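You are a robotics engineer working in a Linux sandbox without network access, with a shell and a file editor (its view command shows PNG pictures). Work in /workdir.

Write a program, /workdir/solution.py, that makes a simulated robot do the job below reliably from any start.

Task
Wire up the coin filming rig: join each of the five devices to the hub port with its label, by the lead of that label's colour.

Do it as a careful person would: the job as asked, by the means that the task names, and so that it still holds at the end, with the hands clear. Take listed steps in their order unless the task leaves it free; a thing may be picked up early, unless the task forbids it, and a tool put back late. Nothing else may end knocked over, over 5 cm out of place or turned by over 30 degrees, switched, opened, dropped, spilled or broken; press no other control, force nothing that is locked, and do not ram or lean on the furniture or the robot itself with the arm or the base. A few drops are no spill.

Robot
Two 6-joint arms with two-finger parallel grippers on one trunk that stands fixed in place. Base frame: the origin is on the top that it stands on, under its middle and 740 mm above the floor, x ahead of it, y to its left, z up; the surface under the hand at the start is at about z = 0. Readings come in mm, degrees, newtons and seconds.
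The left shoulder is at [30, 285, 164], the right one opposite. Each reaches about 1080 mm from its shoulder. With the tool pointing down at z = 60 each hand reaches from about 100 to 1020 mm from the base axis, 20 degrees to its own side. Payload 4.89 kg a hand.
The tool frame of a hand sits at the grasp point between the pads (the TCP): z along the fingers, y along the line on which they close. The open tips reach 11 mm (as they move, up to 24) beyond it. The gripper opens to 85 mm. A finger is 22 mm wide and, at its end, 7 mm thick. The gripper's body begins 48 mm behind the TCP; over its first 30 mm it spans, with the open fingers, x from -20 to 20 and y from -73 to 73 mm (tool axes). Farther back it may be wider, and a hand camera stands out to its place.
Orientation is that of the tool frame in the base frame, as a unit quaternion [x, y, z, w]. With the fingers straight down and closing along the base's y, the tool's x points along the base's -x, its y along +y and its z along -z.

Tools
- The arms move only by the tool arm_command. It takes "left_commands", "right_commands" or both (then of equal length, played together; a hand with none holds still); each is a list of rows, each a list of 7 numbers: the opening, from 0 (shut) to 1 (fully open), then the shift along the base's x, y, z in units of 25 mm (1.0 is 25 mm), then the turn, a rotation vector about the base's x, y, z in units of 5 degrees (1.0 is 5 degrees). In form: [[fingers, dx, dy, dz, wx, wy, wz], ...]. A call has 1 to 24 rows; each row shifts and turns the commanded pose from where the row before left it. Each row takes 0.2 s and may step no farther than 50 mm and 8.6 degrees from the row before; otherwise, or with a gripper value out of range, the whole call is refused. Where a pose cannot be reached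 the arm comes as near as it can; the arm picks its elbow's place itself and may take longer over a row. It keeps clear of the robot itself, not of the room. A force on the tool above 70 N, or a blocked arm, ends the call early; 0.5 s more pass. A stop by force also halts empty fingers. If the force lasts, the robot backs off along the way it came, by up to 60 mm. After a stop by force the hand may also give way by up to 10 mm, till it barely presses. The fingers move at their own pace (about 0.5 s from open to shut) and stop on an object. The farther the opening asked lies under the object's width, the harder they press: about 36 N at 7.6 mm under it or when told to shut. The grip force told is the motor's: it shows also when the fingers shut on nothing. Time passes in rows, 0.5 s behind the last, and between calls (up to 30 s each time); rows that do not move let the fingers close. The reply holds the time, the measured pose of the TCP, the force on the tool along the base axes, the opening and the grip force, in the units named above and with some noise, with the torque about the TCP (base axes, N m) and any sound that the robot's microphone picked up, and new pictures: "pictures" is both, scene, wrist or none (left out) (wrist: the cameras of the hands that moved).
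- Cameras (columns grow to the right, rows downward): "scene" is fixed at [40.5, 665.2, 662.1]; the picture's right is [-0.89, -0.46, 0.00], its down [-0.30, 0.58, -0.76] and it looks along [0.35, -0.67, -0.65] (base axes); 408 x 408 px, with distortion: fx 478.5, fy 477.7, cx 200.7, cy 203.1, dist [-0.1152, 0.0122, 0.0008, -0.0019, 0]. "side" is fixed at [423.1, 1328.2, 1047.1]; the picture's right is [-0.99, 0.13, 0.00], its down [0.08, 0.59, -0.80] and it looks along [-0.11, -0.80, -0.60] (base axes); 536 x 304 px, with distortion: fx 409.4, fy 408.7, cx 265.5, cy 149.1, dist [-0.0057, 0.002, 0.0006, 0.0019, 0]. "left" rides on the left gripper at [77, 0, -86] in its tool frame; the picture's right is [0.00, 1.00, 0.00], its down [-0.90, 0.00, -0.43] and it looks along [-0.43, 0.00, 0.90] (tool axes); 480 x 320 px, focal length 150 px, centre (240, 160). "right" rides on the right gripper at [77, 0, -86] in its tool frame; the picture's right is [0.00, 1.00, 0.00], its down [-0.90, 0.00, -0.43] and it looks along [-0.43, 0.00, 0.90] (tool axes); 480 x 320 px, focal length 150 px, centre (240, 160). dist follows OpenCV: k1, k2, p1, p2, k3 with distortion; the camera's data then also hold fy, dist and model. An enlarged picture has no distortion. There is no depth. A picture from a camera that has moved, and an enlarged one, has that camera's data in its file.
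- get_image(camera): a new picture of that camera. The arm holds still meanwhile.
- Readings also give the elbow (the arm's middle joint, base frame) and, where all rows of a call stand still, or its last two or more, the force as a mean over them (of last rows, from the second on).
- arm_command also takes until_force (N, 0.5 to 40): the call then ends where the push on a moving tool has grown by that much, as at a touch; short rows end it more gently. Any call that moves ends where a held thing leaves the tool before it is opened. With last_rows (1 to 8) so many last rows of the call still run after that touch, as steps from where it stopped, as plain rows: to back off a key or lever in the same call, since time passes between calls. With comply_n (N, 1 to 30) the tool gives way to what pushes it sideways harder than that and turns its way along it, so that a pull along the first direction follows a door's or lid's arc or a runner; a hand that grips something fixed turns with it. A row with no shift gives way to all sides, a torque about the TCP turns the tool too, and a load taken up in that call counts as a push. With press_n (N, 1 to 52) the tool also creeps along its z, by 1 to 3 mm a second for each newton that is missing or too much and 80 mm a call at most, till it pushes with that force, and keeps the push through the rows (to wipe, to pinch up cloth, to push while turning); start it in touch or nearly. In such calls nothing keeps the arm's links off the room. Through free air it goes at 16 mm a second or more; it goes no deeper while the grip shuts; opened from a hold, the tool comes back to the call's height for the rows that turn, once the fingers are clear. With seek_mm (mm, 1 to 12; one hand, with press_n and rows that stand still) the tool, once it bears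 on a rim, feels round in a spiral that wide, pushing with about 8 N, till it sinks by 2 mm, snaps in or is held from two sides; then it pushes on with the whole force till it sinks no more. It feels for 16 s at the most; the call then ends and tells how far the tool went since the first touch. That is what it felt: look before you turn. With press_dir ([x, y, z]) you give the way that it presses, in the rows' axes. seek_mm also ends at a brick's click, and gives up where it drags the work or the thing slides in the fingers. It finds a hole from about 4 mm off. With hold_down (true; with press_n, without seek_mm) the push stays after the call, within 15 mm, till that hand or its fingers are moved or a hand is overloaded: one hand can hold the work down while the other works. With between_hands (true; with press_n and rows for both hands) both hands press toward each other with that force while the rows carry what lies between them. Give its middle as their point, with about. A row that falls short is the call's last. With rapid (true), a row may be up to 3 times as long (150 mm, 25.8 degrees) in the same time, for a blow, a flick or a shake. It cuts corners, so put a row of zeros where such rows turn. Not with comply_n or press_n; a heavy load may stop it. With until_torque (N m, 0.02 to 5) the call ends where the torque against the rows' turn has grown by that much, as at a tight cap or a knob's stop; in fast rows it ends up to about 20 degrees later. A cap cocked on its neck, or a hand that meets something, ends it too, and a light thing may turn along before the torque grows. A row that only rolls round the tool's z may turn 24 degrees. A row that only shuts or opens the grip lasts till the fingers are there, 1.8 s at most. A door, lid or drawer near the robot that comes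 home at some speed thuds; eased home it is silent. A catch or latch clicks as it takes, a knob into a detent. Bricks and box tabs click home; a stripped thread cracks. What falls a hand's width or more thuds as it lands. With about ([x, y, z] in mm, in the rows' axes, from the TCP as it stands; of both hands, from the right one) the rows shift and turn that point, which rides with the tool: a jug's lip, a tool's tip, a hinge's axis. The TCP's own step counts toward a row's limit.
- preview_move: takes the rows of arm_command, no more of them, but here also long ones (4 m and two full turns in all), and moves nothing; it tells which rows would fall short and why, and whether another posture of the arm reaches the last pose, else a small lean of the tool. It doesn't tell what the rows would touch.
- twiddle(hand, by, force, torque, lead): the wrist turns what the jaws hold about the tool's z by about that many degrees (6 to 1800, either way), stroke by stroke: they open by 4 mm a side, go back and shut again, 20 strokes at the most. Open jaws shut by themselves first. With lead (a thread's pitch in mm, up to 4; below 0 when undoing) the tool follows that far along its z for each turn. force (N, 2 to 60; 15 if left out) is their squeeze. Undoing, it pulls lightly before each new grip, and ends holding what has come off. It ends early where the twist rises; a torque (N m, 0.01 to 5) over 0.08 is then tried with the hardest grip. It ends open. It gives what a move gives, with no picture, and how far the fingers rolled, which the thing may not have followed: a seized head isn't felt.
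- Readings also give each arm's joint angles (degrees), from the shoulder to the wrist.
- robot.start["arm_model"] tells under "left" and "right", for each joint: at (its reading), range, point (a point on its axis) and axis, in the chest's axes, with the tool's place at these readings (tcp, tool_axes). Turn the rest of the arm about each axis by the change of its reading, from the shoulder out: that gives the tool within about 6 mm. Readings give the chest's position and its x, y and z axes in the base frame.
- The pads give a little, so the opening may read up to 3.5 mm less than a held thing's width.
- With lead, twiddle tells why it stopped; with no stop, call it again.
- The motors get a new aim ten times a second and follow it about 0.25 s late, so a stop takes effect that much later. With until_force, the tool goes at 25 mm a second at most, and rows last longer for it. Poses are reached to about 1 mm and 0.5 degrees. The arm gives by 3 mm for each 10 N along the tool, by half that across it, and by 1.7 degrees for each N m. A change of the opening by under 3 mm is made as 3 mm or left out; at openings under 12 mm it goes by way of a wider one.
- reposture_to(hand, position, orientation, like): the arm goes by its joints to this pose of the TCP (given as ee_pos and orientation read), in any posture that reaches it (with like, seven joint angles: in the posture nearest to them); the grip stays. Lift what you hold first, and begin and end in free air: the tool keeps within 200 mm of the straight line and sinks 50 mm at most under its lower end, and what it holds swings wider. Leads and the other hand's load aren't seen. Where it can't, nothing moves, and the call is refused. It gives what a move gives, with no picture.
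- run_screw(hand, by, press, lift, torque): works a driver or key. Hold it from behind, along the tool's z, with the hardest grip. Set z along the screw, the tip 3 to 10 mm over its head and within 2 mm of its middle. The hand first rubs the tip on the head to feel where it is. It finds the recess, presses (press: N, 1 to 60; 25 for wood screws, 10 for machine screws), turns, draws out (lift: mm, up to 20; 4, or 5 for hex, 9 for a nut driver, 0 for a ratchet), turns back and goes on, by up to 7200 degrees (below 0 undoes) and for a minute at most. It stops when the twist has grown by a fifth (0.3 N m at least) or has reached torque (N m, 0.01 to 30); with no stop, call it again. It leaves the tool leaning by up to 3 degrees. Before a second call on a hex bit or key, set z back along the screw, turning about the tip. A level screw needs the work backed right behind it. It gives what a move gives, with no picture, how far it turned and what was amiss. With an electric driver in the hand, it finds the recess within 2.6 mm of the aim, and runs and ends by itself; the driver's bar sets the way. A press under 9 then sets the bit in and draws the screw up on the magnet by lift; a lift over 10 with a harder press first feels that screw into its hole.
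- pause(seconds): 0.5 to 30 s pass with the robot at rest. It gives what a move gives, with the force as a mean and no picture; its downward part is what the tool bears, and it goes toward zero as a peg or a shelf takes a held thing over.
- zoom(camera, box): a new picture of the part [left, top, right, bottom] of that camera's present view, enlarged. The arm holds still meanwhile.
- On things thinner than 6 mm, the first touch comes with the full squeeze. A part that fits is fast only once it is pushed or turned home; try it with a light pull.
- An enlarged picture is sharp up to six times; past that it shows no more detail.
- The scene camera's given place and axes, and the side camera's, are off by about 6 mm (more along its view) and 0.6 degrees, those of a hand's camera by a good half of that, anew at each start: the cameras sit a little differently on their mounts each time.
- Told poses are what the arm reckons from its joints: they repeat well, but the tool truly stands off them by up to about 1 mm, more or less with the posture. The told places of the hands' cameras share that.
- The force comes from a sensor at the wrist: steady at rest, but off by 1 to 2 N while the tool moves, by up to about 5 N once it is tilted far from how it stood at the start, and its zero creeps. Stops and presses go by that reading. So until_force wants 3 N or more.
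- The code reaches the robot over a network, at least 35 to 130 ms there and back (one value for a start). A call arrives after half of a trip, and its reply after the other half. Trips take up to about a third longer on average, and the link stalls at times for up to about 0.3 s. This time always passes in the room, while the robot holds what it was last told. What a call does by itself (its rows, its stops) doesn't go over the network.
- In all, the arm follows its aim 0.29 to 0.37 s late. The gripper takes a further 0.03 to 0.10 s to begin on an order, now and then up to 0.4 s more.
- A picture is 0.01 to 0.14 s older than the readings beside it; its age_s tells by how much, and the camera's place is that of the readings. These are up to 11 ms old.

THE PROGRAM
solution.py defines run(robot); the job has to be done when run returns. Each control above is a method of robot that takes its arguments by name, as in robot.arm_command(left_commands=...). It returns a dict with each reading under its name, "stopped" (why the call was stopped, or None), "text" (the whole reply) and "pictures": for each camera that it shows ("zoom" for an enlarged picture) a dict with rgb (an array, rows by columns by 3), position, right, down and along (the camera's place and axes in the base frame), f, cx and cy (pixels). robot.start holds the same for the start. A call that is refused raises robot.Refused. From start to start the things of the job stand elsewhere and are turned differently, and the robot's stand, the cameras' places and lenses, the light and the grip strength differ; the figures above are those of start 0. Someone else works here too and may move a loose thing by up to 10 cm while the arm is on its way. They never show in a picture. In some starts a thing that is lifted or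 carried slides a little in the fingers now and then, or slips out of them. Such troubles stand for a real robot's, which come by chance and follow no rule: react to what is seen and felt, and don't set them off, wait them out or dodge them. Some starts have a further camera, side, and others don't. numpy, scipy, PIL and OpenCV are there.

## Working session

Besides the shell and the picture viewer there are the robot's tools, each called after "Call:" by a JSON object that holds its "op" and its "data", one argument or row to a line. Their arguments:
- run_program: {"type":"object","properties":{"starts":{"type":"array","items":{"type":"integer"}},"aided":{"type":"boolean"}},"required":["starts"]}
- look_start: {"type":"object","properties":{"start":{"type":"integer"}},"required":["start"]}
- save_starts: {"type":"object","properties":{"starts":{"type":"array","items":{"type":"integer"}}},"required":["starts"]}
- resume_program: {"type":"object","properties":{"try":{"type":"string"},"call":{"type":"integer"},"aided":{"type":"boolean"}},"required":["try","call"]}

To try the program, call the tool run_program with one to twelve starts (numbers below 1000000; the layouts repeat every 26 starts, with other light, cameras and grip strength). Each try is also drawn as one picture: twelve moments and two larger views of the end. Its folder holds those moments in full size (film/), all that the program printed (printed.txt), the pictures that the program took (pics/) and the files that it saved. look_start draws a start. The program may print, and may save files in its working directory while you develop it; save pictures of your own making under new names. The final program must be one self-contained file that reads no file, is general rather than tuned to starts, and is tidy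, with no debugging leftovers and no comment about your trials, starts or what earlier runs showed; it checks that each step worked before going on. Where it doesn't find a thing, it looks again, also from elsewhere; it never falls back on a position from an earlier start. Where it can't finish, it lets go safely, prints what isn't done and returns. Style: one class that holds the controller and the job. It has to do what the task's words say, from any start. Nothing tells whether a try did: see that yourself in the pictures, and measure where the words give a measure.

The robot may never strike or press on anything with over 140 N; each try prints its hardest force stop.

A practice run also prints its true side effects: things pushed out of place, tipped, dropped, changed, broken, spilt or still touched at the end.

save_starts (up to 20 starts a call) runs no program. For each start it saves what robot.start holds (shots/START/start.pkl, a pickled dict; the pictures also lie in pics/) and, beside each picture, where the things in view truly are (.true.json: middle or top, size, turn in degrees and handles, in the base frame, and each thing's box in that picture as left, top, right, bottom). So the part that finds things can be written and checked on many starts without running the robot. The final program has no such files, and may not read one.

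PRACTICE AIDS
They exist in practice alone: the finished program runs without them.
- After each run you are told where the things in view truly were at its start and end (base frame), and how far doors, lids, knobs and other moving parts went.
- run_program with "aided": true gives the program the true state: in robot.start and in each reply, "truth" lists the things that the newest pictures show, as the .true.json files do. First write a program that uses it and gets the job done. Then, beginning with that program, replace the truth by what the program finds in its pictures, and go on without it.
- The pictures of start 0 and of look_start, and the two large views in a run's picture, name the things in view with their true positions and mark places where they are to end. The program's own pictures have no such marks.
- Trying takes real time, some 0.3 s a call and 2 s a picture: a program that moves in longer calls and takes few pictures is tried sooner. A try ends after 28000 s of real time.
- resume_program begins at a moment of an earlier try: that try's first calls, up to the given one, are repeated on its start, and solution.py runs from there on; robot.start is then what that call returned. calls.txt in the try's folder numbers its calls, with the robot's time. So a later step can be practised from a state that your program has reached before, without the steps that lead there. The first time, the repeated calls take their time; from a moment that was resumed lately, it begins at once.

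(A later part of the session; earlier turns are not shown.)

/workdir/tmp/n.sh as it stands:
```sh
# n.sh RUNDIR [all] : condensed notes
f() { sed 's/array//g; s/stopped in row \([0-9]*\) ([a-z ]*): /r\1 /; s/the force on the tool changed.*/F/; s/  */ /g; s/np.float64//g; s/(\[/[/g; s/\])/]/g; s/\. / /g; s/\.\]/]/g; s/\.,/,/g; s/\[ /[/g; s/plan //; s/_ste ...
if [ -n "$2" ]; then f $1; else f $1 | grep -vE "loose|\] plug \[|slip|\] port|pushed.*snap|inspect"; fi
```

Call:
{"op": "run_program", "data": {
  "starts": [376,389,365,385,386,388,374,368,375,366,380,402]
}}

```text
start 376: the program ran to its end; ended at 623 s after 410 calls; force stops 0; side effects: none; picture: runs/055_start376/film.png
truly, at the start (base frame, mm): yellow lead middle [104.0, 75.0, 4.0]; yellow plug middle [108.0, 203.0, 6.0], turned -12.0 degrees; yellow plug middle [161.0, 190.0, 6.0], turned -8.0 degrees; red lead middle [378.0, 108.0, 3.0]; red plug middle [319.0, 213.0, 6.0], turned 36.0 degrees; red plug middle [357.0, 240.0, 6.0], turned 36.0 degrees; blue lead middle [132.0, 60.0, 4.0]; blue plug middle [150.0, -76.0, 6.0], turned -159.0 degrees; blue plug middle [194.0, -42.0, 6.0], turned -172.0 degrees; white lead middle [360.0, -184.0, 3.0]; white plug middle [298.0, -295.0, 6.0], turned 159.0 degrees; white plug middle [341.0, -311.0, 6.0], turned 160.0 degrees; green lead middle [331.0, -377.0, 3.0]; green plug middle [299.0, -503.0, 6.0], turned 176.0 degrees; green plug middle [344.0, -506.0, 6.0], turned 176.0 degrees; preview monitor middle [446.0, -235.0, 91.0], turned -90.0 degrees
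truly, at the end (base frame, mm): yellow lead middle [301.0, 178.0, 13.0]; yellow plug middle [403.0, 320.0, 26.0], turned -90.0 degrees; yellow plug middle [403.0, 36.0, 26.0], turned -90.0 degrees; red lead middle [328.0, 83.0, 23.0]; red plug middle [403.0, 219.0, 26.0], turned 90.0 degrees; red plug middle [405.0, -2.0, 26.0], turned -90.0 degrees; blue lead middle [282.0, 41.0, 11.0]; blue plug middle [403.0, -40.0, 26.0], turned -90.0 degrees; blue plug middle [402.0, 120.0, 26.0], turned -90.0 degrees; white lead middle [341.0, -123.0, 14.0]; white plug middle [402.0, -235.0, 26.0], turned 90.0 degrees; white plug middle [402.0, -78.0, 26.0], turned -89.0 degrees; green lead middle [294.0, -242.0, 11.0]; green plug middle [404.0, -369.0, 25.0], turned -90.0 degrees; green plug middle [404.0, -116.0, 26.0], turned -90.0 degrees; ring light middle [466.0, 320.0, 126.0], turned -90.0 degrees
real 1314;

start 389: the program ran to its end; ended at 689 s after 499 calls; force stops 0; side effects: none; picture: runs/055_start389/film.png
truly, at the start (base frame, mm): yellow lead middle [236.0, 186.0, 4.0]; yellow plug middle [203.0, 310.0, 6.0], turned 4.0 degrees; yellow plug middle [249.0, 313.0, 6.0], turned 5.0 degrees; red lead middle [349.0, 52.0, 3.0]; red plug middle [316.0, 177.0, 6.0], turned 5.0 degrees; red plug middle [361.0, 181.0, 6.0], turned 5.0 degrees; blue lead middle [199.0, 78.0, 3.0]; blue plug middle [148.0, -39.0, 6.0], turned 167.0 degrees; blue plug middle [193.0, -50.0, 6.0], turned 167.0 degrees; white lead middle [351.0, -138.0, 3.0]; white plug middle [323.0, -254.0, 6.0], turned 163.0 degrees; white plug middle [367.0, -268.0, 6.0], turned 163.0 degrees; green lead middle [253.0, -334.0, 3.0]; green plug middle [221.0, -460.0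, 6.0], turned 176.0 degrees; green plug middle [267.0, -463.0, 6.0], turned 176.0 degrees; video camera middle [443.0, -374.0, 110.0], turned -103.0 degrees
truly, at the end (base frame, mm): yellow lead middle [303.0, 182.0, 12.0]; yellow plug middle [402.0, 329.0, 26.0], turned -86.0 degrees; yellow plug middle [403.0, 36.0, 26.0], turned -91.0 degrees; red lead middle [322.0, 110.0, 20.0]; red plug middle [405.0, 220.0, 26.0], turned 90.0 degrees; red plug middle [405.0, -2.0, 26.0], turned -91.0 degrees; blue lead middle [282.0, 41.0, 16.0]; blue plug middle [402.0, -40.0, 26.0], turned -90.0 degrees; blue plug middle [402.0, 120.0, 26.0], turned -90.0 degrees; white lead middle [282.0, -161.0, 11.0]; white plug middle [403.0, -230.0, 26.0], turned -90.0 degrees; white plug middle [402.0, -78.0, 26.0], turned -90.0 degrees; green lead middle [291.0, -236.0, 13.0]; green plug middle [399.0, -371.0, 26.0], turned -102.0 degrees; green plug middle [405.0, -116.0, 26.0], turned -90.0 degrees; ring light middle [466.0, 331.0, 126.0], turned -90.0 degrees
blue plug does not go into m; blue plug is not as it was seen.; real 1675;

start 365: the program ran to its end; ended at 764 s after 466 calls; force stops 0; side effects: none; picture: runs/055_start365/film.png
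truly, at the start (base frame, mm): yellow lead middle [313.0, 328.0, 10.0]; yellow plug middle [246.0, 415.0, 6.0], turned 28.0 degrees; yellow plug middle [287.0, 437.0, 6.0], turned 28.0 degrees; red lead middle [213.0, 174.0, 6.0]; red plug middle [175.0, 297.0, 6.0], turned 2.0 degrees; red plug middle [223.0, 305.0, 6.0], turned 7.0 degrees; blue lead middle [200.0, 174.0, 3.0]; blue plug middle [115.0, 79.0, 6.0], turned 150.0 degrees; blue plug middle [154.0, 55.0, 6.0], turned 151.0 degrees; white lead middle [266.0, 51.0, 4.0]; white plug middle [242.0, -71.0, 7.0], turned 177.0 degrees; white plug middle [282.0, -77.0, 6.0], turned 176.0 degrees; green lead middle [222.0, -89.0, 3.0]; green plug middle [138.0, -188.0, 6.0], turned 151.0 degrees; green plug middle [178.0, -212.0, 6.0], turned 150.0 degrees; preview monitor middle [398.0, -134.0, 91.0], turned -90.0 degrees
truly, at the end (base frame, mm): yellow lead middle [321.0, 265.0, 21.0]; yellow plug middle [349.0, 435.0, 26.0], turned 133.0 degrees; yellow plug middle [353.0, 136.0, 26.0], turned -90.0 degrees; red lead middle [282.0, 172.0, 15.0]; red plug middle [354.0, 319.0, 26.0], turned 92.0 degrees; red plug middle [355.0, 98.0, 26.0], turned 90.0 degrees; blue lead middle [257.0, 122.0, 15.0]; blue plug middle [352.0, 60.0, 26.0], turned -90.0 degrees; blue plug middle [352.0, 219.0, 26.0], turned -91.0 degrees; white lead middle [266.0, 1.0, 11.0]; white plug middle [352.0, -134.0, 26.0], turned -91.0 degrees; white plug middle [352.0, 22.0, 26.0], turned -90.0 degrees; green lead middle [249.0, -150.0, 12.0]; green plug middle [353.0, -278.0, 26.0], turned -88.0 degrees; green plug middle [354.0, -16.0, 26.0], turned -90.0 degrees; video camera middle [415.0, -277.0, 110.0], turned -88.0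 degrees
real 1691;

start 385: the program ran to its end; ended at 663 s after 452 calls; force stops 0; side effects: none; picture: runs/055_start385/film.png
truly, at the start (base frame, mm): yellow lead middle [209.0, 247.0, 4.0]; yellow plug middle [199.0, 359.0, 6.0], turned -5.0 degrees; yellow plug middle [245.0, 355.0, 6.0], turned -5.0 degrees; red lead middle [260.0, 57.0, 3.0]; red plug middle [225.0, 183.0, 6.0], turned 3.0 degrees; red plug middle [275.0, 187.0, 6.0], turned 4.0 degrees; blue lead middle [158.0, -24.0, 3.0]; blue plug middle [209.0, -142.0, 6.0], turned -146.0 degrees; blue plug middle [247.0, -115.0, 7.0], turned -145.0 degrees; white lead middle [274.0, -127.0, 3.0]; white plug middle [325.0, -244.0, 6.0], turned -146.0 degrees; white plug middle [363.0, -218.0, 6.0], turned -146.0 degrees; green lead middle [238.0, -314.0, 3.0]; green plug middle [244.0, -444.0, 6.0], turned -167.0 degrees; green plug middle [289.0, -434.0, 6.0], turned -167.0 degrees; microphone middle [465.0, 220.0, 96.0], turned -90.0 degrees
truly, at the end (base frame, mm): yellow lead middle [314.0, 187.0, 13.0]; yellow plug middle [402.0, 320.0, 26.0], turned -90.0 degrees; yellow plug middle [403.0, 36.0, 26.0], turned -90.0 degrees; red lead middle [290.0, 109.0, 10.0]; red plug middle [405.0, 220.0, 26.0], turned -90.0 degrees; red plug middle [405.0, -2.0, 26.0], turned -90.0 degrees; blue lead middle [282.0, 41.0, 12.0]; blue plug middle [402.0, -40.0, 26.0], turned -90.0 degrees; blue plug middle [402.0, 122.0, 26.0], turned -88.0 degrees; white lead middle [283.0, -155.0, 10.0]; white plug middle [401.0, -230.0, 26.0], turned -91.0 degrees; white plug middle [403.0, -78.0, 26.0], turned -90.0 degrees; green lead middle [294.0, -247.0, 12.0]; green plug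 middle [400.0, -375.0, 26.0], turned -84.0 degrees; green plug middle [405.0, -116.0, 26.0], turned -90.0 degrees; video camera middle [462.0, -368.0, 110.0], turned -84.0 degrees
real 1403;

start 386: the program ran to its end; ended at 710 s after 475 calls; force stops 0; side effects: none; picture: runs/055_start386/film.png
truly, at the start (base frame, mm): yellow lead middle [177.0, 175.0, 4.0]; yellow plug middle [94.0, 272.0, 6.0], turned 33.0 degrees; yellow plug middle [133.0, 295.0, 6.0], turned 26.0 degrees; red lead middle [329.0, 133.0, 4.0]; red plug middle [317.0, 257.0, 6.0], turned -9.0 degrees; red plug middle [354.0, 262.0, 6.0], turned -3.0 degrees; blue lead middle [242.0, 93.0, 4.0]; blue plug middle [154.0, -1.0, 6.0], turned 147.0 degrees; blue plug middle [194.0, -24.0, 6.0], turned 151.0 degrees; white lead middle [305.0, -192.0, 3.0]; white plug middle [272.0, -316.0, 6.0], turned 176.0 degrees; white plug middle [318.0, -319.0, 6.0], turned 176.0 degrees; green lead middle [239.0, -324.0, 3.0]; green plug middle [263.0, -448.0, 6.0], turned -164.0 degrees; green plug middle [307.0, -436.0, 6.0], turned -164.0 degrees; microphone middle [465.0, 220.0, 96.0], turned -90.0 degrees
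truly, at the end (base frame, mm): yellow lead middle [335.0, 170.0, 21.0]; yellow plug middle [402.0, 320.0, 26.0], turned -88.0 degrees; yellow plug middle [403.0, 36.0, 26.0], turned -90.0 degrees; red lead middle [299.0, 126.0, 10.0]; red plug middle [404.0, 220.0, 26.0], turned -90.0 degrees; red plug middle [405.0, -2.0, 26.0], turned -90.0 degrees; blue lead middle [331.0, 81.0, 19.0]; blue plug middle [402.0, -40.0, 26.0], turned -90.0 degrees; blue plug middle [402.0, 120.0, 26.0], turned -90.0 degrees; white lead middle [311.0, -141.0, 22.0]; white plug middle [401.0, -235.0, 26.0], turned -89.0 degrees; white plug middle [402.0, -78.0, 26.0], turned -90.0 degrees; green lead middle [295.0, -246.0, 13.0]; green plug middle [405.0, -370.0, 26.0], turned -90.0 degrees; green plug middle [405.0, -116.0, 26.0], turned -90.0 degrees; ring light middle [466.0, 320.0, 126.0], turned -90.0 degrees
green port of hub is not whe; real 1684;

start 388: the program ran to its end; ended at 551 s after 381 calls; force stops 0; side effects: none; picture: runs/055_start388/film.png
truly, at the start (base frame, mm): yellow lead middle [199.0, 203.0, 3.0]; yellow plug middle [138.0, 316.0, 6.0], turned 18.0 degrees; yellow plug middle [181.0, 330.0, 6.0], turned 18.0 degrees; red lead middle [267.0, 62.0, 3.0]; red plug middle [293.0, 189.0, 6.0], turned -22.0 degrees; red plug middle [336.0, 172.0, 6.0], turned -22.0 degrees; blue lead middle [99.0, 92.0, 3.0]; blue plug middle [139.0, -30.0, 6.0], turned -151.0 degrees; blue plug middle [180.0, -8.0, 6.0], turned -151.0 degrees; white lead middle [320.0, -146.0, 3.0]; white plug middle [332.0, -273.0, 6.0], turned -164.0 degrees; white plug middle [376.0, -261.0, 6.0], turned -164.0 degrees; green lead middle [322.0,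 -358.0, 3.0]; green plug middle [306.0, -466.0, 6.0], turned 153.0 degrees; green plug middle [346.0, -487.0, 6.0], turned 153.0 degrees; video microscope middle [459.0, 120.0, 105.0], turned -91.0 degrees
truly, at the end (base frame, mm): yellow lead middle [303.0, 178.0, 14.0]; yellow plug middle [403.0, 320.0, 26.0], turned -89.0 degrees; yellow plug middle [403.0, 36.0, 26.0], turned -91.0 degrees; red lead middle [291.0, 108.0, 10.0]; red plug middle [405.0, 220.0, 26.0], turned -89.0 degrees; red plug middle [405.0, -2.0, 26.0], turned -90.0 degrees; blue lead middle [282.0, 41.0, 12.0]; blue plug middle [403.0, -40.0, 26.0], turned -90.0 degrees; blue plug middle [402.0, 118.0, 26.0], turned -90.0 degrees; white lead middle [282.0, -153.0, 11.0]; white plug middle [403.0, -230.0, 26.0], turned -90.0 degrees; white plug middle [403.0, -78.0, 26.0], turned -90.0 degrees; green lead middle [334.0, -249.0, 16.0]; green plug middle [401.0, -370.0, 26.0], turned -84.0 degrees; green plug middle [405.0, -116.0, 26.0], turned -90.0 degrees; video camera middle [462.0, -364.0, 110.0], turned -84.0 degrees
real 1246;

start 374: the program ran to its end; ended at 695 s after 419 calls; force stops 0; side effects: none; picture: runs/055_start374/film.png
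truly, at the start (base frame, mm): yellow lead middle [286.0, 322.0, 3.0]; yellow plug middle [299.0, 406.0, 6.0], turned 31.0 degrees; yellow plug middle [339.0, 430.0, 6.0], turned 31.0 degrees; red lead middle [368.0, 203.0, 4.0]; red plug middle [292.0, 293.0, 6.0], turned 29.0 degrees; red plug middle [332.0, 315.0, 6.0], turned 29.0 degrees; blue lead middle [269.0, 98.0, 3.0]; blue plug middle [188.0, 0.0, 6.0], turned 151.0 degrees; blue plug middle [228.0, -23.0, 6.0], turned 151.0 degrees; white lead middle [358.0, -113.0, 3.0]; white plug middle [331.0, -238.0, 6.0], turned 178.0 degrees; white plug middle [377.0, -240.0, 6.0], turned 178.0 degrees; green lead middle [85.0, -198.0, 3.0]; green plug middle [136.0, -318.0, 6.0], turned -146.0 degrees; green plug middle [174.0, -292.0, 6.0], turned -146.0 degrees; microphone middle [465.0, 320.0, 96.0], turned -90.0 degrees
truly, at the end (base frame, mm): yellow lead middle [312.0, 291.0, 13.0]; yellow plug middle [403.0, 431.0, 26.0], turned -89.0 degrees; yellow plug middle [403.0, 136.0, 26.0], turned -90.0 degrees; red lead middle [306.0, 193.0, 21.0]; red plug middle [405.0, 319.0, 26.0], turned -89.0 degrees; red plug middle [405.0, 98.0, 26.0], turned -128.0 degrees; blue lead middle [297.0, 136.0, 20.0]; blue plug middle [402.0, 60.0, 26.0], turned -90.0 degrees; blue plug middle [402.0, 220.0, 26.0], turned -90.0 degrees; white lead middle [302.0, -54.0, 15.0]; white plug middle [402.0, -130.0, 26.0], turned -90.0 degrees; white plug middle [402.0, 22.0, 26.0], turned -89.0 degrees; green lead middle [294.0, -142.0, 13.0]; green plug middle [405.0, -270.0, 26.0], turned -90.0 degrees; green plug middle [404.0, -16.0, 26.0], turned -90.0 degrees; video camera middle [466.0, -270.0, 110.0], turned -90.0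 degrees
red plug does not go into hu; real 1513;

start 368: the program ran to its end; ended at 774 s after 544 calls; force stops 0; side effects: none; picture: runs/055_start368/film.png
truly, at the start (base frame, mm): yellow lead middle [303.0, 199.0, 3.0]; yellow plug middle [283.0, 296.0, 6.0], turned 37.0 degrees; yellow plug middle [320.0, 324.0, 6.0], turned 37.0 degrees; red lead middle [281.0, 10.0, 3.0]; red plug middle [315.0, 135.0, 6.0], turned -25.0 degrees; red plug middle [356.0, 116.0, 6.0], turned -25.0 degrees; blue lead middle [179.0, 8.0, 3.0]; blue plug middle [204.0, -117.0, 6.0], turned -158.0 degrees; blue plug middle [246.0, -101.0, 6.0], turned -157.0 degrees; white lead middle [364.0, -114.0, 3.0]; white plug middle [295.0, -218.0, 6.0], turned 151.0 degrees; white plug middle [335.0, -240.0, 6.0], turned 151.0 degrees; green lead middle [248.0, -370.0, 3.0]; green plug middle [231.0, -499.0, 6.0], turned -177.0 degrees; green plug middle [277.0, -497.0, 6.0], turned -177.0 degrees; microphone middle [465.0, 220.0, 96.0], turned -90.0 degrees
truly, at the end (base frame, mm): yellow lead middle [305.0, 189.0, 12.0]; yellow plug middle [398.0, 329.0, 26.0], turned -86.0 degrees; yellow plug middle [403.0, 36.0, 26.0], turned -91.0 degrees; red lead middle [291.0, 111.0, 11.0]; red plug middle [405.0, 220.0, 26.0], turned -90.0 degrees; red plug middle [405.0, -2.0, 26.0], turned -90.0 degrees; blue lead middle [282.0, 43.0, 12.0]; blue plug middle [402.0, -40.0, 26.0], turned -90.0 degrees; blue plug middle [402.0, 120.0, 26.0], turned -90.0 degrees; white lead middle [287.0, -160.0, 11.0]; white plug middle [403.0, -230.0, 26.0], turned -90.0 degrees; white plug middle [402.0, -78.0, 26.0], turned -89.0 degrees; green lead middle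 [295.0, -247.0, 12.0]; green plug middle [403.0, -375.0, 26.0], turned -87.0 degrees; green plug middle [404.0, -116.0, 26.0], turned -89.0 degrees; ring light middle [462.0, 333.0, 126.0], turned -86.0 degrees
something lies beside blue lead.; real 1674;

start 375: the program ran to its end; ended at 2064 s after 1774 calls; force stops 1, the hardest at 70 N; side effects: none; picture: runs/055_start375/film.png
truly, at the start (base frame, mm): yellow lead middle [151.0, 248.0, 3.0]; yellow plug middle [206.0, 363.0, 6.0], turned -36.0 degrees; yellow plug middle [244.0, 336.0, 6.0], turned -36.0 degrees; red lead middle [321.0, 22.0, 3.0]; red plug middle [334.0, 153.0, 6.0], turned -21.0 degrees; red plug middle [378.0, 136.0, 6.0], turned -10.0 degrees; blue lead middle [178.0, -40.0, 3.0]; blue plug middle [184.0, -168.0, 6.0], turned -167.0 degrees; blue plug middle [229.0, -157.0, 6.0], turned -167.0 degrees; white lead middle [314.0, -92.0, 3.0]; white plug middle [292.0, -227.0, 6.0], turned -178.0 degrees; white plug middle [338.0, -205.0, 6.0], turned 171.0 degrees; green lead middle [207.0, -228.0, 25.0]; green plug middle [208.0, -337.0, 6.0], turned -155.0 degrees; green plug middle [250.0, -318.0, 6.0], turned -155.0 degrees; video microscope middle [465.0, 120.0, 105.0], turned -90.0 degrees
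truly, at the end (base frame, mm): yellow lead middle [302.0, 178.0, 15.0]; yellow plug middle [398.0, 336.0, 26.0], turned -80.0 degrees; yellow plug middle [403.0, 37.0, 26.0], turned -90.0 degrees; red lead middle [326.0, 76.0, 17.0]; red plug middle [395.0, 203.0, 26.0], turned -79.0 degrees; red plug middle [405.0, -1.0, 26.0], turned 90.0 degrees; blue lead middle [299.0, 35.0, 16.0]; blue plug middle [397.0, 125.0, 26.0], turned 80.0 degrees; blue plug middle [402.0, -39.0, 26.0], turned -90.0 degrees; white lead middle [321.0, -90.0, 13.0]; white plug middle [402.0, -230.0, 26.0], turned -90.0 degrees; white plug middle [402.0, -77.0, 26.0], turned -89.0 degrees; green lead middle [317.0, -247.0, 24.0]; green plug middle [405.0, -370.0, 26.0], turned -90.0 degrees; green plug middle [404.0, -116.0, 26.0], turned -89.0 degrees; video camera middle [466.0, -370.0, 110.0], turned -90.0 degrees
left arm was stopped on its way ; left arm was stopped on its way ; left arm was stopped on its way ; left arm was stopped on its way ; left arm was stopped on its way ; red plug is not as it was seen.; left arm was stopped on its way ; red plug is not as it was seen.; red plug is not as it was seen.; something lies beside yellow lea; yellow plug does not go into the; red plug is not as it was seen.; fingers have not closed on r; fingers have not closed on r; red plug is not as it was seen.; something lies beside red lead.; left arm was stopped on its way ; fingers have not closed on b; fingers have not closed on b; blue lead is not as it was seen.; real 4230;

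start 366: the program ran to its end; ended at 1116 s after 855 calls; force stops 0; side effects: none; picture: runs/055_start366/film.png
truly, at the start (base frame, mm): yellow lead middle [163.0, 199.0, 3.0]; yellow plug middle [105.0, 312.0, 6.0], turned 17.0 degrees; yellow plug middle [149.0, 326.0, 6.0], turned 17.0 degrees; red lead middle [370.0, 79.0, 3.0]; red plug middle [317.0, 211.0, 6.0], turned 10.0 degrees; red plug middle [370.0, 195.0, 6.0], turned 24.0 degrees; blue lead middle [106.0, 107.0, 3.0]; blue plug middle [140.0, -16.0, 6.0], turned -154.0 degrees; blue plug middle [181.0, 4.0, 6.0], turned -154.0 degrees; white lead middle [361.0, -43.0, 4.0]; white plug middle [305.0, -163.0, 6.0], turned 168.0 degrees; white plug middle [359.0, -168.0, 6.0], turned 161.0 degrees; green lead middle [230.0, -275.0, 3.0]; green plug middle [176.0, -393.0, 6.0], turned 166.0 degrees; green plug middle [221.0, -405.0, 6.0], turned 166.0 degrees; microphone middle [465.0, 270.0, 96.0], turned -90.0 degrees
truly, at the end (base frame, mm): yellow lead middle [301.0, 228.0, 12.0]; yellow plug middle [403.0, 370.0, 26.0], turned -90.0 degrees; yellow plug middle [403.0, 86.0, 26.0], turned -91.0 degrees; red lead middle [347.0, 104.0, 12.0]; red plug middle [405.0, 270.0, 26.0], turned 91.0 degrees; red plug middle [405.0, 48.0, 26.0], turned -90.0 degrees; blue lead middle [282.0, 90.0, 16.0]; blue plug middle [403.0, 10.0, 26.0], turned -90.0 degrees; blue plug middle [402.0, 170.0, 26.0], turned -90.0 degrees; white lead middle [323.0, -72.0, 13.0]; white plug middle [402.0, -181.0, 26.0], turned -91.0 degrees; white plug middle [403.0, -28.0, 26.0], turned -90.0 degrees; green lead middle [340.0, -185.0, 19.0]; green plug middle [404.0, -320.0, 26.0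], turned -90.0 degrees; green plug middle [404.0, -66.0, 26.0], turned -90.0 degrees; video camera middle [466.0, -320.0, 110.0], turned -90.0 degrees
right arm was stopped on its way; right arm was stopped on its way; white plug is not as it was seen; right arm was stopped on its way; real 2193;

start 380: the program ran to its end; ended at 677 s after 488 calls; force stops 0; side effects: none; picture: runs/055_start380/film.png
truly, at the start (base frame, mm): yellow lead middle [318.0, 401.0, 3.0]; yellow plug middle [310.0, 528.0, 6.0], turned -7.0 degrees; yellow plug middle [356.0, 523.0, 6.0], turned -7.0 degrees; red lead middle [299.0, 94.0, 5.0]; red plug middle [289.0, 224.0, 6.0], turned -7.0 degrees; red plug middle [335.0, 219.0, 6.0], turned -7.0 degrees; blue lead middle [122.0, 18.0, 3.0]; blue plug middle [177.0, -98.0, 6.0], turned -144.0 degrees; blue plug middle [215.0, -71.0, 6.0], turned -144.0 degrees; white lead middle [270.0, 16.0, 3.0]; white plug middle [285.0, -111.0, 6.0], turned -163.0 degrees; white plug middle [329.0, -97.0, 6.0], turned -163.0 degrees; green lead middle [240.0, -160.0, 3.0]; green plug middle [222.0, -249.0, 6.0], turned 147.0 degrees; green plug middle [260.0, -274.0, 6.0], turned 147.0 degrees; preview monitor middle [449.0, -134.0, 91.0], turned -89.0 degrees
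truly, at the end (base frame, mm): yellow lead middle [304.0, 281.0, 11.0]; yellow plug middle [401.0, 427.0, 25.0], turned -87.0 degrees; yellow plug middle [403.0, 136.0, 26.0], turned -90.0 degrees; red lead middle [289.0, 209.0, 10.0]; red plug middle [405.0, 320.0, 26.0], turned -90.0 degrees; red plug middle [404.0, 98.0, 26.0], turned -91.0 degrees; blue lead middle [358.0, 161.0, 14.0]; blue plug middle [402.0, 60.0, 26.0], turned -91.0 degrees; blue plug middle [402.0, 220.0, 26.0], turned -90.0 degrees; white lead middle [282.0, -50.0, 11.0]; white plug middle [402.0, -134.0, 26.0], turned -90.0 degrees; white plug middle [402.0, 22.0, 26.0], turned -92.0 degrees; green lead middle [302.0, -155.0, 11.0]; green plug middle [404.0, -270.0, 26.0], turned -90.0 degrees; green plug middle [404.0, -17.0, 26.0], turned -90.0 degrees; video camera middle [466.0, -270.0, 110.0], turned -90.0 degrees
left arm was stopped on its way ; real 1595;

start 402: the program ran to its end; ended at 560 s after 380 calls; force stops 0; side effects: none; picture: runs/055_start402/film.png
truly, at the start (base frame, mm): yellow lead middle [104.0, 75.0, 4.0]; yellow plug middle [108.0, 203.0, 6.0], turned -12.0 degrees; yellow plug middle [161.0, 190.0, 6.0], turned -8.0 degrees; red lead middle [378.0, 108.0, 3.0]; red plug middle [319.0, 213.0, 6.0], turned 36.0 degrees; red plug middle [357.0, 240.0, 6.0], turned 36.0 degrees; blue lead middle [132.0, 60.0, 4.0]; blue plug middle [150.0, -76.0, 6.0], turned -159.0 degrees; blue plug middle [194.0, -42.0, 6.0], turned -172.0 degrees; white lead middle [360.0, -184.0, 3.0]; white plug middle [298.0, -295.0, 6.0], turned 159.0 degrees; white plug middle [341.0, -311.0, 6.0], turned 160.0 degrees; green lead middle [331.0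, -377.0, 3.0]; green plug middle [299.0, -503.0, 6.0], turned 176.0 degrees; green plug middle [344.0, -506.0, 6.0], turned 176.0 degrees; video microscope middle [465.0, 120.0, 105.0], turned -90.0 degrees
truly, at the end (base frame, mm): yellow lead middle [301.0, 178.0, 14.0]; yellow plug middle [403.0, 320.0, 26.0], turned -90.0 degrees; yellow plug middle [403.0, 36.0, 26.0], turned -90.0 degrees; red lead middle [327.0, 83.0, 24.0]; red plug middle [405.0, 220.0, 26.0], turned 90.0 degrees; red plug middle [405.0, -2.0, 26.0], turned -90.0 degrees; blue lead middle [282.0, 41.0, 11.0]; blue plug middle [402.0, -40.0, 26.0], turned -90.0 degrees; blue plug middle [402.0, 120.0, 26.0], turned -90.0 degrees; white lead middle [336.0, -123.0, 14.0]; white plug middle [386.0, -235.0, 26.0], turned 89.0 degrees; white plug middle [402.0, -78.0, 26.0], turned -90.0 degrees; green lead middle [294.0, -242.0, 11.0]; green plug middle [403.0, -368.0, 26.0], turned -90.0 degrees; green plug middle [404.0, -116.0, 26.0], turned -90.0 degrees; preview monitor middle [450.0, -235.0, 91.0], turned -90.0 degrees
real 1210;
```

```bash
cd /workdir; for r in 376 389 365 385 386 388 374 368 375 366 380 402; do echo -n "$r: "; grep inspect runs/055_start$r/notes.txt | tail -10 | awk '{printf "%s-%s %s/%s/%s  ", substr($3,1,1), substr($4,1,1), $7, $8, $9}'; echo; grep -c clearing runs/055_start$r/notes.txt; done | paste - -; sh tmp/n.sh 055_start375 | cut -c1-135
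```

```text
376: g-h -0.57/0.02/0.97  w-h -0.16/0.69/0.99  b-h -0.55/-0.1/0.97  r-h -0.18/-0.95/0.6  y-h -0.15/0.11/0.65  y-y -0.55/-1.65/0.92  b-b -0.3/0.93/0.89  r-r -0.31/2.12/0.68  g-g 0.1/-0.09/1.0  w-w 0.34/0.24/0.97  	0
389: g-h -0.43/0.18/0.97  w-h -0.03/0.43/0.99  b-h -0.31/-0.1/0.97  r-h -0.4/-1.83/0.65  y-h -0.47/-0.34/0.69  y-y -0.43/1.9/0.87  b-b -0.49/0.82/0.91  r-r -0.68/2.22/0.69  g-g -0.1/-2.53/1.0  w-w -0.07/-0.23/0.96  	0
365: g-h -0.26/-0.01/1.0  w-h -0.0/-0.85/1.0  b-h -0.16/0.34/1.0  r-h -0.46/1.27/0.59  y-h -0.78/1.17/0.69  r-r -0.1/0.37/0.98  w-w 0.26/-0.93/1.0  y-y -0.39/1.55/0.7  b-b -0.44/0.33/0.97  g-g -0.22/-0.47/1.0  	0
385: g-h -0.29/-0.06/1.0  w-h -0.02/0.44/1.0  b-h -0.35/-0.44/1.0  r-h -0.01/-0.8/0.67  y-h -0.44/0.09/0.69  b-b -0.07/0.9/1.0  y-y -0.6/-0.91/0.87  r-r -0.5/2.41/0.78  g-g -0.13/0.08/1.0  w-w 0.46/-0.49/0.97  	0
386: g-h -0.62/-0.07/0.92  w-h -0.23/0.24/0.97  b-h -0.42/-0.93/0.88  r-h -0.46/0.28/0.48  y-h -0.11/-0.17/0.6  y-y -0.77/0.87/0.95  b-b -0.49/0.46/1.0  r-r -0.16/1.74/0.8  g-g -0.16/0.85/0.87  w-w -0.09/-1.41/0.95  	0
388: g-h -0.26/-0.38/1.0  w-h 0.03/0.07/1.0  b-h -0.43/-0.71/0.93  r-h -0.34/-0.89/0.64  y-h -0.66/-1.01/0.76  y-y -0.87/-0.66/0.87  b-b -0.34/0.96/0.97  r-r -0.63/2.29/0.85  g-g -0.44/0.48/1.0  w-w -0.04/-0.42/0.99  	0
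374: g-h -0.05/-0.72/1.0  w-h -0.05/0.4/1.0  b-h -0.49/0.75/0.96  r-h -0.64/1.23/0.67  y-h -0.74/1.58/0.72  r-r -0.76/-1.26/0.85  y-y -0.71/-0.77/0.7  b-b -0.5/0.21/0.95  w-w -0.12/-0.36/0.99  g-g -0.41/-0.53/1.0  	0
368: g-h -0.24/1.12/0.98  w-h 0.13/0.77/0.97  b-h -0.21/0.24/0.93  r-h -0.42/-1.13/0.65  y-h -0.62/-0.57/0.61  y-y -0.28/-0.58/0.87  r-r -0.83/1.52/0.82  b-b -0.51/0.33/0.98  g-g -0.06/-0.04/1.0  w-w 0.03/-0.59/0.97  	0
375: g-h -0.37/0.76/0.92  w-h 0.12/0.89/0.99  b-h -0.34/-0.28/0.9  r-h -0.34/-0.84/0.68  y-h -0.46/-0.56/0.63  y-y -0.66/-0.16/0.9  b-b -0.32/0.68/0.97  r-r 0.22/1.74/0.67  g-g -0.46/0.4/0.95  w-w -0.13/-0.36/0.97  	0
366: g-h -0.39/-0.25/1.0  w-h -0.16/-0.45/0.99  b-h -0.58/0.93/0.73  r-h -0.3/1.31/0.6  y-h -0.38/1.02/0.67  y-y -0.77/-0.85/0.85  b-b -0.46/0.57/0.97  r-r -0.36/1.6/0.79  g-g -0.5/0.54/1.0  w-w 0.04/-1.59/0.98  	0
380: g-h -0.35/0.3/1.0  w-h 0.2/-1.75/1.0  b-h -0.0/-0.28/1.0  r-h 0.02/2.39/0.49  y-h -0.61/1.67/0.67  r-r -0.38/-0.83/0.85  y-y -0.13/0.18/0.84  b-b -0.09/0.71/1.0  g-g -0.31/-0.6/1.0  w-w -0.05/-1.27/1.0  	0
402: g-h -0.48/-0.2/0.97  w-h -0.2/0.02/0.99  b-h -0.46/-0.44/0.91  r-h -0.41/-0.65/0.62  y-h -0.9/-1.2/0.63  y-y -0.82/-1.28/0.95  b-b -0.55/0.86/0.78  r-r -0.66/2.58/0.67  g-g -0.09/0.63/1.0  w-w 0.2/-0.98/0.99  	0
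[40] {'h': [414 -40 1] 'y': [355 324 11] 'b': [414 121 0] 'r': [414 221 0] 'g': [414 -370 -1] 'w': [415 -230 1]} [415.53 -39.64] {right
[44] plug white hub [341 -204 -98] 1.88 0.0 (20 right [0 0 -15] [270 286] [341 -204 -98] [388 -79 1])
[60] held 19.9 [3.96 -0 1.32 -0 0 14.65]
[88] plug white white [293 -189 -76] 1.92 0.0 (20 right [0 0 -15] [270 286] [293 -189 -76] [388 -231 1])
[102] held 19.9 [3.41 0 0.93 -0 -0 14.91]
[129] plug red red [332 153 62] 2.4 0.0 (12 left [0 0 -15] [270 -286] [332 153 62] [382 221 -0])
[143] held 12.0 [3.19 -0 0.47 -0 -0 15.12]
[170] shift red hub [406 152 93] 2.24 0.01 (5 left [0 0 0] [270 -286] [358 8 36] [305 81 36])
[183] held 3.1 [0.07 0 5 -0 -0 0.25]
[217] held 19.9 [3.75 -0 0.72 0 -0 14.54]
[221] pushed [3.72 0.07 -0.64 0.01 0.11 -0.4 ] [5.4 -0.5 -0.5]
[226] pushed [5.8 0.11 -0.06 0.17 0.44 0.98] [-33.3 -2.1 3.3]
[252] held 20.4 [4.45 0 0.45 -0 -0 14.78]
[256] pushed [3.86 0.6 -0.54 -0.02 0.2 1.12] [8.8 0.3 -0.9]
[261] pushed [7.07 0.64 -1.18 -0.04 0.09 3.19] [-31.3 -1.4 5.0]
[275] shift red hub [407 183 -93] 1.33 0.08 None
[275] shift red hub [407 183 -93] 1.33 0.08 None
[275] plug blue hub [183 -166 -75] 2.31 0.02 (17 right [0 0 -15] [270 286] [183 -166 -75] [389 -40 -0])
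[291] held 17.2 [3.59 0 0.82 0 0 15.04]
[336] shift blue blue [238 -175 242] 2.16 0.09 (5 right [-180 0 0] [270 286] [254 -138 251] [159 -101 215])
[352] held 3.1 [0.46 -0 4.7 -0 -0 0.32]
[375] plug blue blue [123 -123 215] 2.39 0.02 (17 right [0 0 -15] [270 286] [123 -123 215] [388 121 -0])
[394] held 16.8 [2.5 0 0.91 -0 -0 14.85]
[431] shift red hub [407 182 -93] 1.34 0.1 (5 left [0 0 -35] [270 -286] [353 184 62] [381 108 51])
[444] held 2.7 [-0.79 -0 -1.24 0 0 34.6 ]
[449] SETBACK the left arm was stopped on its way (r3 F
[468] shift red hub [397 211 77] 1.84 0.93 None
[468] shift red hub [397 211 77] 1.84 0.93 (5 left [0 0 0] [270 -286] [320 79 62] [230 76 62])
[480] blocked 3.3
[482] held 2.3 [0.59 0 1.5 0 -0 -0.1 ]
[505] shift red hub [397 211 76] 1.9 0.92 None
[505] shift red hub [397 211 76] 1.9 0.92 (5 left [0 0 0] [270 -286] [337 80 56] [247 86 56])
[518] held 3.6 [-0.06 0 4.6 -0 -0 0.05]
[524] SETBACK the left arm was stopped on its way (r6 F
[555] held 19.9 [3.27 0 0.8 -0 0 14.64]
[560] pushed [5.44 0.55 -1.33 0.11 -0.13 0.63] [-1.1 1.1 0.3]
[564] pushed [5.46 0.55 -1.19 0.11 -0.13 1.67] [0.2 0.8 0.6]
[589] held 17.2 [3.94 0 0.95 -0 0 15.42]
[592] pushed [3.53 0.64 -0.68 0.09 -0.24 -0.1 ] [9.2 0.7 0.8]
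[597] pushed [5.95 0.65 -0.88 0.21 -0.25 1.75] [-32.7 -0.5 5.9]
[612] shift red hub [383 205 43] 1.83 1.08 (5 left [0 0 -10] [270 -286] [352 162 69] [298 89 69])
[624] held 3.1 [0.78 0 2.34 0 -0 9.96]
[628] SETBACK the left arm was stopped on its way (r1 F
[645] shift red hub [381 203 44] 1.88 1.04 None
[645] shift red hub [381 203 44] 1.88 1.04 (5 left [0 0 0] [270 -286] [327 105 69] [288 24 69])
[658] blocked 2.7
[661] held 5.7 [-1.56 0 1.42 -0 0 0.34]
[662] SETBACK the left arm was stopped on its way (r4 the held thing left the tool; the commanded pose is now the measured one)
[690] held 17.2 [2.7 0 -0.34 0 0 19.78]
[693] pushed [3.83 -0.12 -0.4 0.07 0.04 0.44] [7.8 -1.9 0.6]
[698] pushed [5.24 -0.34 -0.43 -0.04 0.06 1.72] [-32.6 0.0 8.0]
[712] shift red hub [379 201 44] 1.91 1.1 None
[712] shift red hub [379 201 44] 1.91 1.1 (5 left [0 0 0] [270 -286] [318 90 61] [272 12 61])
[726] held 5.2 [1.07 -0 5.31 -0 -0 -0.14]
[728] SETBACK the left arm was stopped on its way (r4 F
[745] shift red hub [339 128 71] 1.89 0.33 None
[745] plug red hub [339 128 71] 1.89 0.33 (12 left [0 0 -15] [270 -286] [339 128 71] [383 -2 -0])
[751] tilted 0.35 [340.55 147.92 14.39 34.5 54.92 31.2 ] 0.64
[756] tilted 0.3 [330.66 133.65 19.58 59.56 -22.07 -17.85] 0.44
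[756] lost [337.71 127.6 10.15 73.01 8.46 1.3 ] 0.3
[756] SETBACK the red plug is not as it was seen
[769] shift red hub [381 200 45] 1.89 1.16 None
[769] shift red hub [381 200 45] 1.89 1.16 (5 left [0 0 0] [270 -286] [312 75 62] [223 72 62])
[782] blocked 3.3
[784] held 3.6 [-0.82 0 1.4 0 0 0 ]
[790] SETBACK the left arm was stopped on its way (r5 F
[822] held 19.9 [3.93 -0 0 0 -0 15.21]
[826] pushed [3.55 0.65 -0.49 0.03 0 0.28] [8.0 2.2 -0.3]
[832] pushed [6.31 0.62 -0.38 0.16 0.1 1.43] [-33.0 -0.3 4.1]
[846] shift red hub [295 23 -77] 1.82 0.2 None
[846] plug red hub [295 23 -77] 1.82 0.2 (12 left [0 0 -15] [270 -286] [295 23 -77] [384 -2 -0])
[853] tilted 0.44 [297.94 18.77 10.91 -63.07 15.44 59.6 ] 0.65
[858] tilted 0.51 [296.07 23.09 9.39 -59.25 10.6 33.61] 0.53
[858] lost [296.94 27.46 8.42 -75.16 8.65 9.07] 0.51
[858] SETBACK the red plug is not as it was seen
[873] shift red hub [291 32 -237] 1.79 0.05 None
[873] plug green hub [249 -316 -66] 2.4 0.0 (16 left [0 0 -15] [560 -300] [249 -316 -66] [385 -116 -0])
[891] held 16.0 [2.34 -0 0.53 -0 -0 14.63]
[926] plug green green [204 -334 -78] 2.4 0.01 (16 left [0 0 -15] [330 20] [204 -334 -78] [383 -370 -0])
[945] held 16.0 [3.84 -0 0.13 -0 -0 14.73]
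[982] shift red hub [330 116 52] 1.75 0.26 None
[982] plug red hub [330 116 52] 1.75 0.26 (12 left [0 0 -15] [270 -286] [330 116 52] [383 -1 0])
[988] tilted 0.38 [328.19 121.17 10.49 54.92 -24.13 12.38] 0.47
[992] tilted 0.29 [327.34 125.37 17.05 53.88 -24.61 -7.6 ] 0.44
[992] lost [339.3 132.89 7.67 53.9 -4.87 0.42] 0.29
[992] SETBACK the red plug is not as it was seen
[1021] held 16.0 [3.96 0 0.38 -0 -0 15.26]
[1025] pushed [4.94 1.25 0.18 0.19 -0.05 0.33] [8.2 0.1 0.9]
[1030] pushed [5.55 0.9 0.25 -0.09 0.44 1.13] [-28.6 4.0 3.8]
[1050] shift red hub [291 31 -239] 1.77 0.05 None
[1050] plug yellow hub [244 337 57] 2.4 0.0 (12 right [0 0 -20] [330 -20] [244 337 57] [387 36 0])
[1069] held 12.0 [3.65 -0 -1.09 0 -0 19.94]
[1107] shift yellow yellow [208 361 94] 2.4 0.0 (5 left [0 0 0] [270 -286] [200 142 95] [219 -67 95])
[1121] held 3.6 [-0.47 -0 5.39 0 0 0.15]
[1149] plug yellow yellow [238 150 82] 2.4 0.0 (12 left [0 0 -2] [270 -286] [238 150 82] [328 319 11])
[1160] blocked 9.98
[1160] SETBACK something lies beside the yellow lead
[1175] plug yellow yellow [238 150 82] 2.4 0.0 (12 left [0 0 -2] [270 -286] [238 150 82] [327 319 11])
[1189] held 12.0 [3.14 -0 4.49 0 0 1.75]
[1217] pushed [61.48 1.79 -2.72 -0.34 0.71 1.92] [-4.5 0.8 -0.5]
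[1220] entered True -0.0 [-1.3 0.6 0.0]
[1225] pushed [61.34 2.21 -2.74 -0.35 0.74 2.26] [-1.7 1.6 -0.7]
[1229] pushed [62.06 3.82 -2.44 -0.8 0.85 2.26] [-1.2 2.3 -0.5]
[1236] entered False -5.21 [-0.2 0.7 0.3]
[1239] SETBACK the yellow plug does not go into the ring light
[1264] shift yellow yellow [235 141 78] 2.4 0.0 (5 left [0 0 0] [270 -286] [227 102 78] [180 114 96])
[1278] held 3.1 [0.58 -0 5.6 0 0 -0.16]
[1299] plug yellow yellow [176 153 98] 2.27 0.0 (12 left [0 0 -8] [270 -286] [176 153 98] [382 334 8])
[1314] held 12.0 [4.08 0 2.77 0 -0 8.35]
[1347] shift red hub [292 29 -51] 1.71 0.06 None
[1347] plug red hub [292 29 -51] 1.71 0.06 (12 left [0 0 -15] [270 -286] [292 29 -51] [384 -2 -0])
[1353] tilted 0.43 [297.58 25.27 8.64 -73.55 16.43 13.77] 0.49
[1357] tilted 0.36 [290.64 31.07 15.72 -13.49 -30.29 49.49] 0.54
[1357] lost [290.39 32.07 6.46 -53.24 -2.15 8.67] 0.36
[1357] SETBACK the red plug is not as it was seen
[1371] shift red hub [392 105 -32] 1.57 0.84 None
[1371] shift red hub [392 105 -32] 1.57 0.84 (5 left [0 0 0] [270 -286] [282 71 96] [336 47 96])
[1383] blocked 5.1
[1390] opening 0.0
[1390] SETBACK the fingers have not closed on the red lead as they should
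[1405] shift red hub [393 106 -34] 1.62 0.87 None
[1405] shift red hub [393 106 -34] 1.62 0.87 (5 left [0 0 0] [270 -286] [284 56 108] [342 43 108])
[1418] blocked 2.8
[1421] opening 0.0
[1421] SETBACK the fingers have not closed on the red lead as they should
[1435] shift red hub [299 26 -57] 1.91 0.06 None
[1435] plug red hub [299 26 -57] 1.91 0.06 (12 left [0 0 -15] [270 -286] [299 26 -57] [383 -3 -0])
[1441] tilted 0.43 [302.43 21.16 6.9 -56.96 21.73 47.85] 0.67
[1446] tilted 0.44 [301.07 23.79 5.25 -61.95 18.06 23.89] 0.63
[1446] lost [298.7 28.65 8.05 -65.98 11.68 4.89] 0.44
[1446] SETBACK the red plug is not as it was seen
[1459] shift red hub [392 106 -33] 1.58 0.85 None
[1459] shift red hub [392 106 -33] 1.58 0.85 (12 left [0 0 -20] [270 -286] [392 106 -33] [277 -70 -103])
[1474] blocked 13.07
[1474] SETBACK something lies beside the red lead
[1499] held 17.2 [2.71 0 -0.72 0 -0 20.02]
[1503] pushed [5.37 -0.08 -0.35 -0.02 -0.06 0.68] [-2.7 0.7 0.5]
[1507] pushed [5.52 -0.15 -0.22 -0.12 0.08 1.6 ] [-1.6 0.6 1.2]
[1520] shift red hub [327 118 51] 1.72 0.21 None
[1520] shift red hub [327 118 51] 1.72 0.21 (5 left [0 0 0] [270 -286] [288 80 48] [277 129 61])
[1532] blocked 3.2
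[1535] held 2.3 [-0.24 -0 1.5 -0 0 0.12]
[1557] shift blue blue [354 156 -11] 1.9 0.22 (5 left [0 0 0] [270 -286] [253 112 105] [269 54 105])
[1570] held 2.3 [-0.27 -0 5 -0 -0 0.18]
[1593] shift blue blue [354 157 28] 2.25 0.23 (5 left [0 0 0] [270 -286] [250 80 93] [257 -45 93])
[1606] held 2.3 [0.02 0 4.9 0 0 -0.41]
[1631] shift blue blue [319 76 -52] 2.18 0.19 None
[1631] plug blue blue [319 76 -52] 2.18 0.19 (17 left [0 0 -20] [270 -286] [319 76 -52] [348 135 -11])
[1640] tilted 0.65 [318.18 72.1 10.41 -30.26 -0.36 25.15] 0.97
[1649] held 17.2 [3.58 0 -2.07 0 0 20.05]
[1652] SETBACK the left arm was stopped on its way (r5 F
[1681] held 12.0 [2.51 0 0.59 0 0 15.06]
[1684] pushed [3.47 0.91 -0.74 0.16 0.1 0.47] [5.7 1.3 0.4]
[1689] pushed [4.89 1.35 -0.81 0.06 0.23 1.73] [-1.8 0.1 0.7]
[1703] shift blue blue [318 49 -45] 2.23 0.26 (5 left [0 0 0] [270 -286] [244 57 43] [214 -11 30])
[1715] opening 0.0
[1715] SETBACK the fingers have not closed on the blue lead as they should
[1729] shift blue blue [367 45 -48] 2.37 0.99 (5 left [0 0 0] [270 -286] [258 43 55] [248 -82 55])
[1739] blocked 3.0
[1742] opening 0.0
[1742] SETBACK the fingers have not closed on the blue lead as they should
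[1756] shift blue blue [367 44 -47] 2.4 0.98 (5 left [0 0 0] [270 -286] [261 66 50] [226 -50 49])
[1766] blocked 2.0
[1769] held 2.7 [0.06 0 2.9 0 0 0.1 ]
[1793] shift blue blue [346 13 -50] 2.4 0.3 (5 left [0 0 10] [270 -286] [262 50 25] [163 -9 18])
[1798] SETBACK the blue lead is not as it was seen
[1808] shift blue blue [346 13 -50] 2.4 0.29 (5 right [0 0 0] [270 286] [241 29 51] [205 -87 49])
[1821] held 2.7 [-1.17 -0 4.7 0 0 0 ]
[1844] shift red hub [360 126 -68] 2.4 0.02 None
[1844] shift red hub [360 126 -68] 2.4 0.02 (5 left [0 0 -10] [270 -286] [339 159 -40] [253 103 -76])
[1855] blocked 3.06
[1858] held 2.7 [-0.57 -0 -0.67 -0 -0 10.05]
[1880] shift red hub [305 108 -18] 1.76 0.24 None
[1880] plug red hub [305 108 -18] 1.76 0.24 (12 left [0 0 -15] [270 -286] [305 108 -18] [383 -3 -0])
[1888] tilted 0.79 [303.73 96.15 13.46 -27.21 -18.95 17.39] 0.65
[1896] held 12.0 [2.54 -0 0.95 -0 0 14.77]
[1928] plug blue blue [286 -96 55] 2.4 0.03 (17 left [0 0 -20] [380 -340] [286 -96 55] [348 135 -11])
[1944] held 17.2 [3.12 -0 1.01 -0 0 19.95]
[1980] plug blue hub [251 -92 -107] 2.22 0.0 (17 right [0 0 -15] [270 286] [251 -92 -107] [389 -40 0])
[1994] held 17.2 [3.19 -0 1.24 -0 -0 15.02]
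[2041] held 12.0 [3.46 -0 0.72 0 -0 14.74]
[2045] pushed [2.28 0.32 0.42 0.65 0.27 -0.43] [5.5 3.2 0.9]
[2050] pushed [5.5 0.21 0.55 0.68 0.49 0.04] [0.3 4.5 0.9]
[2064] filled 10
```

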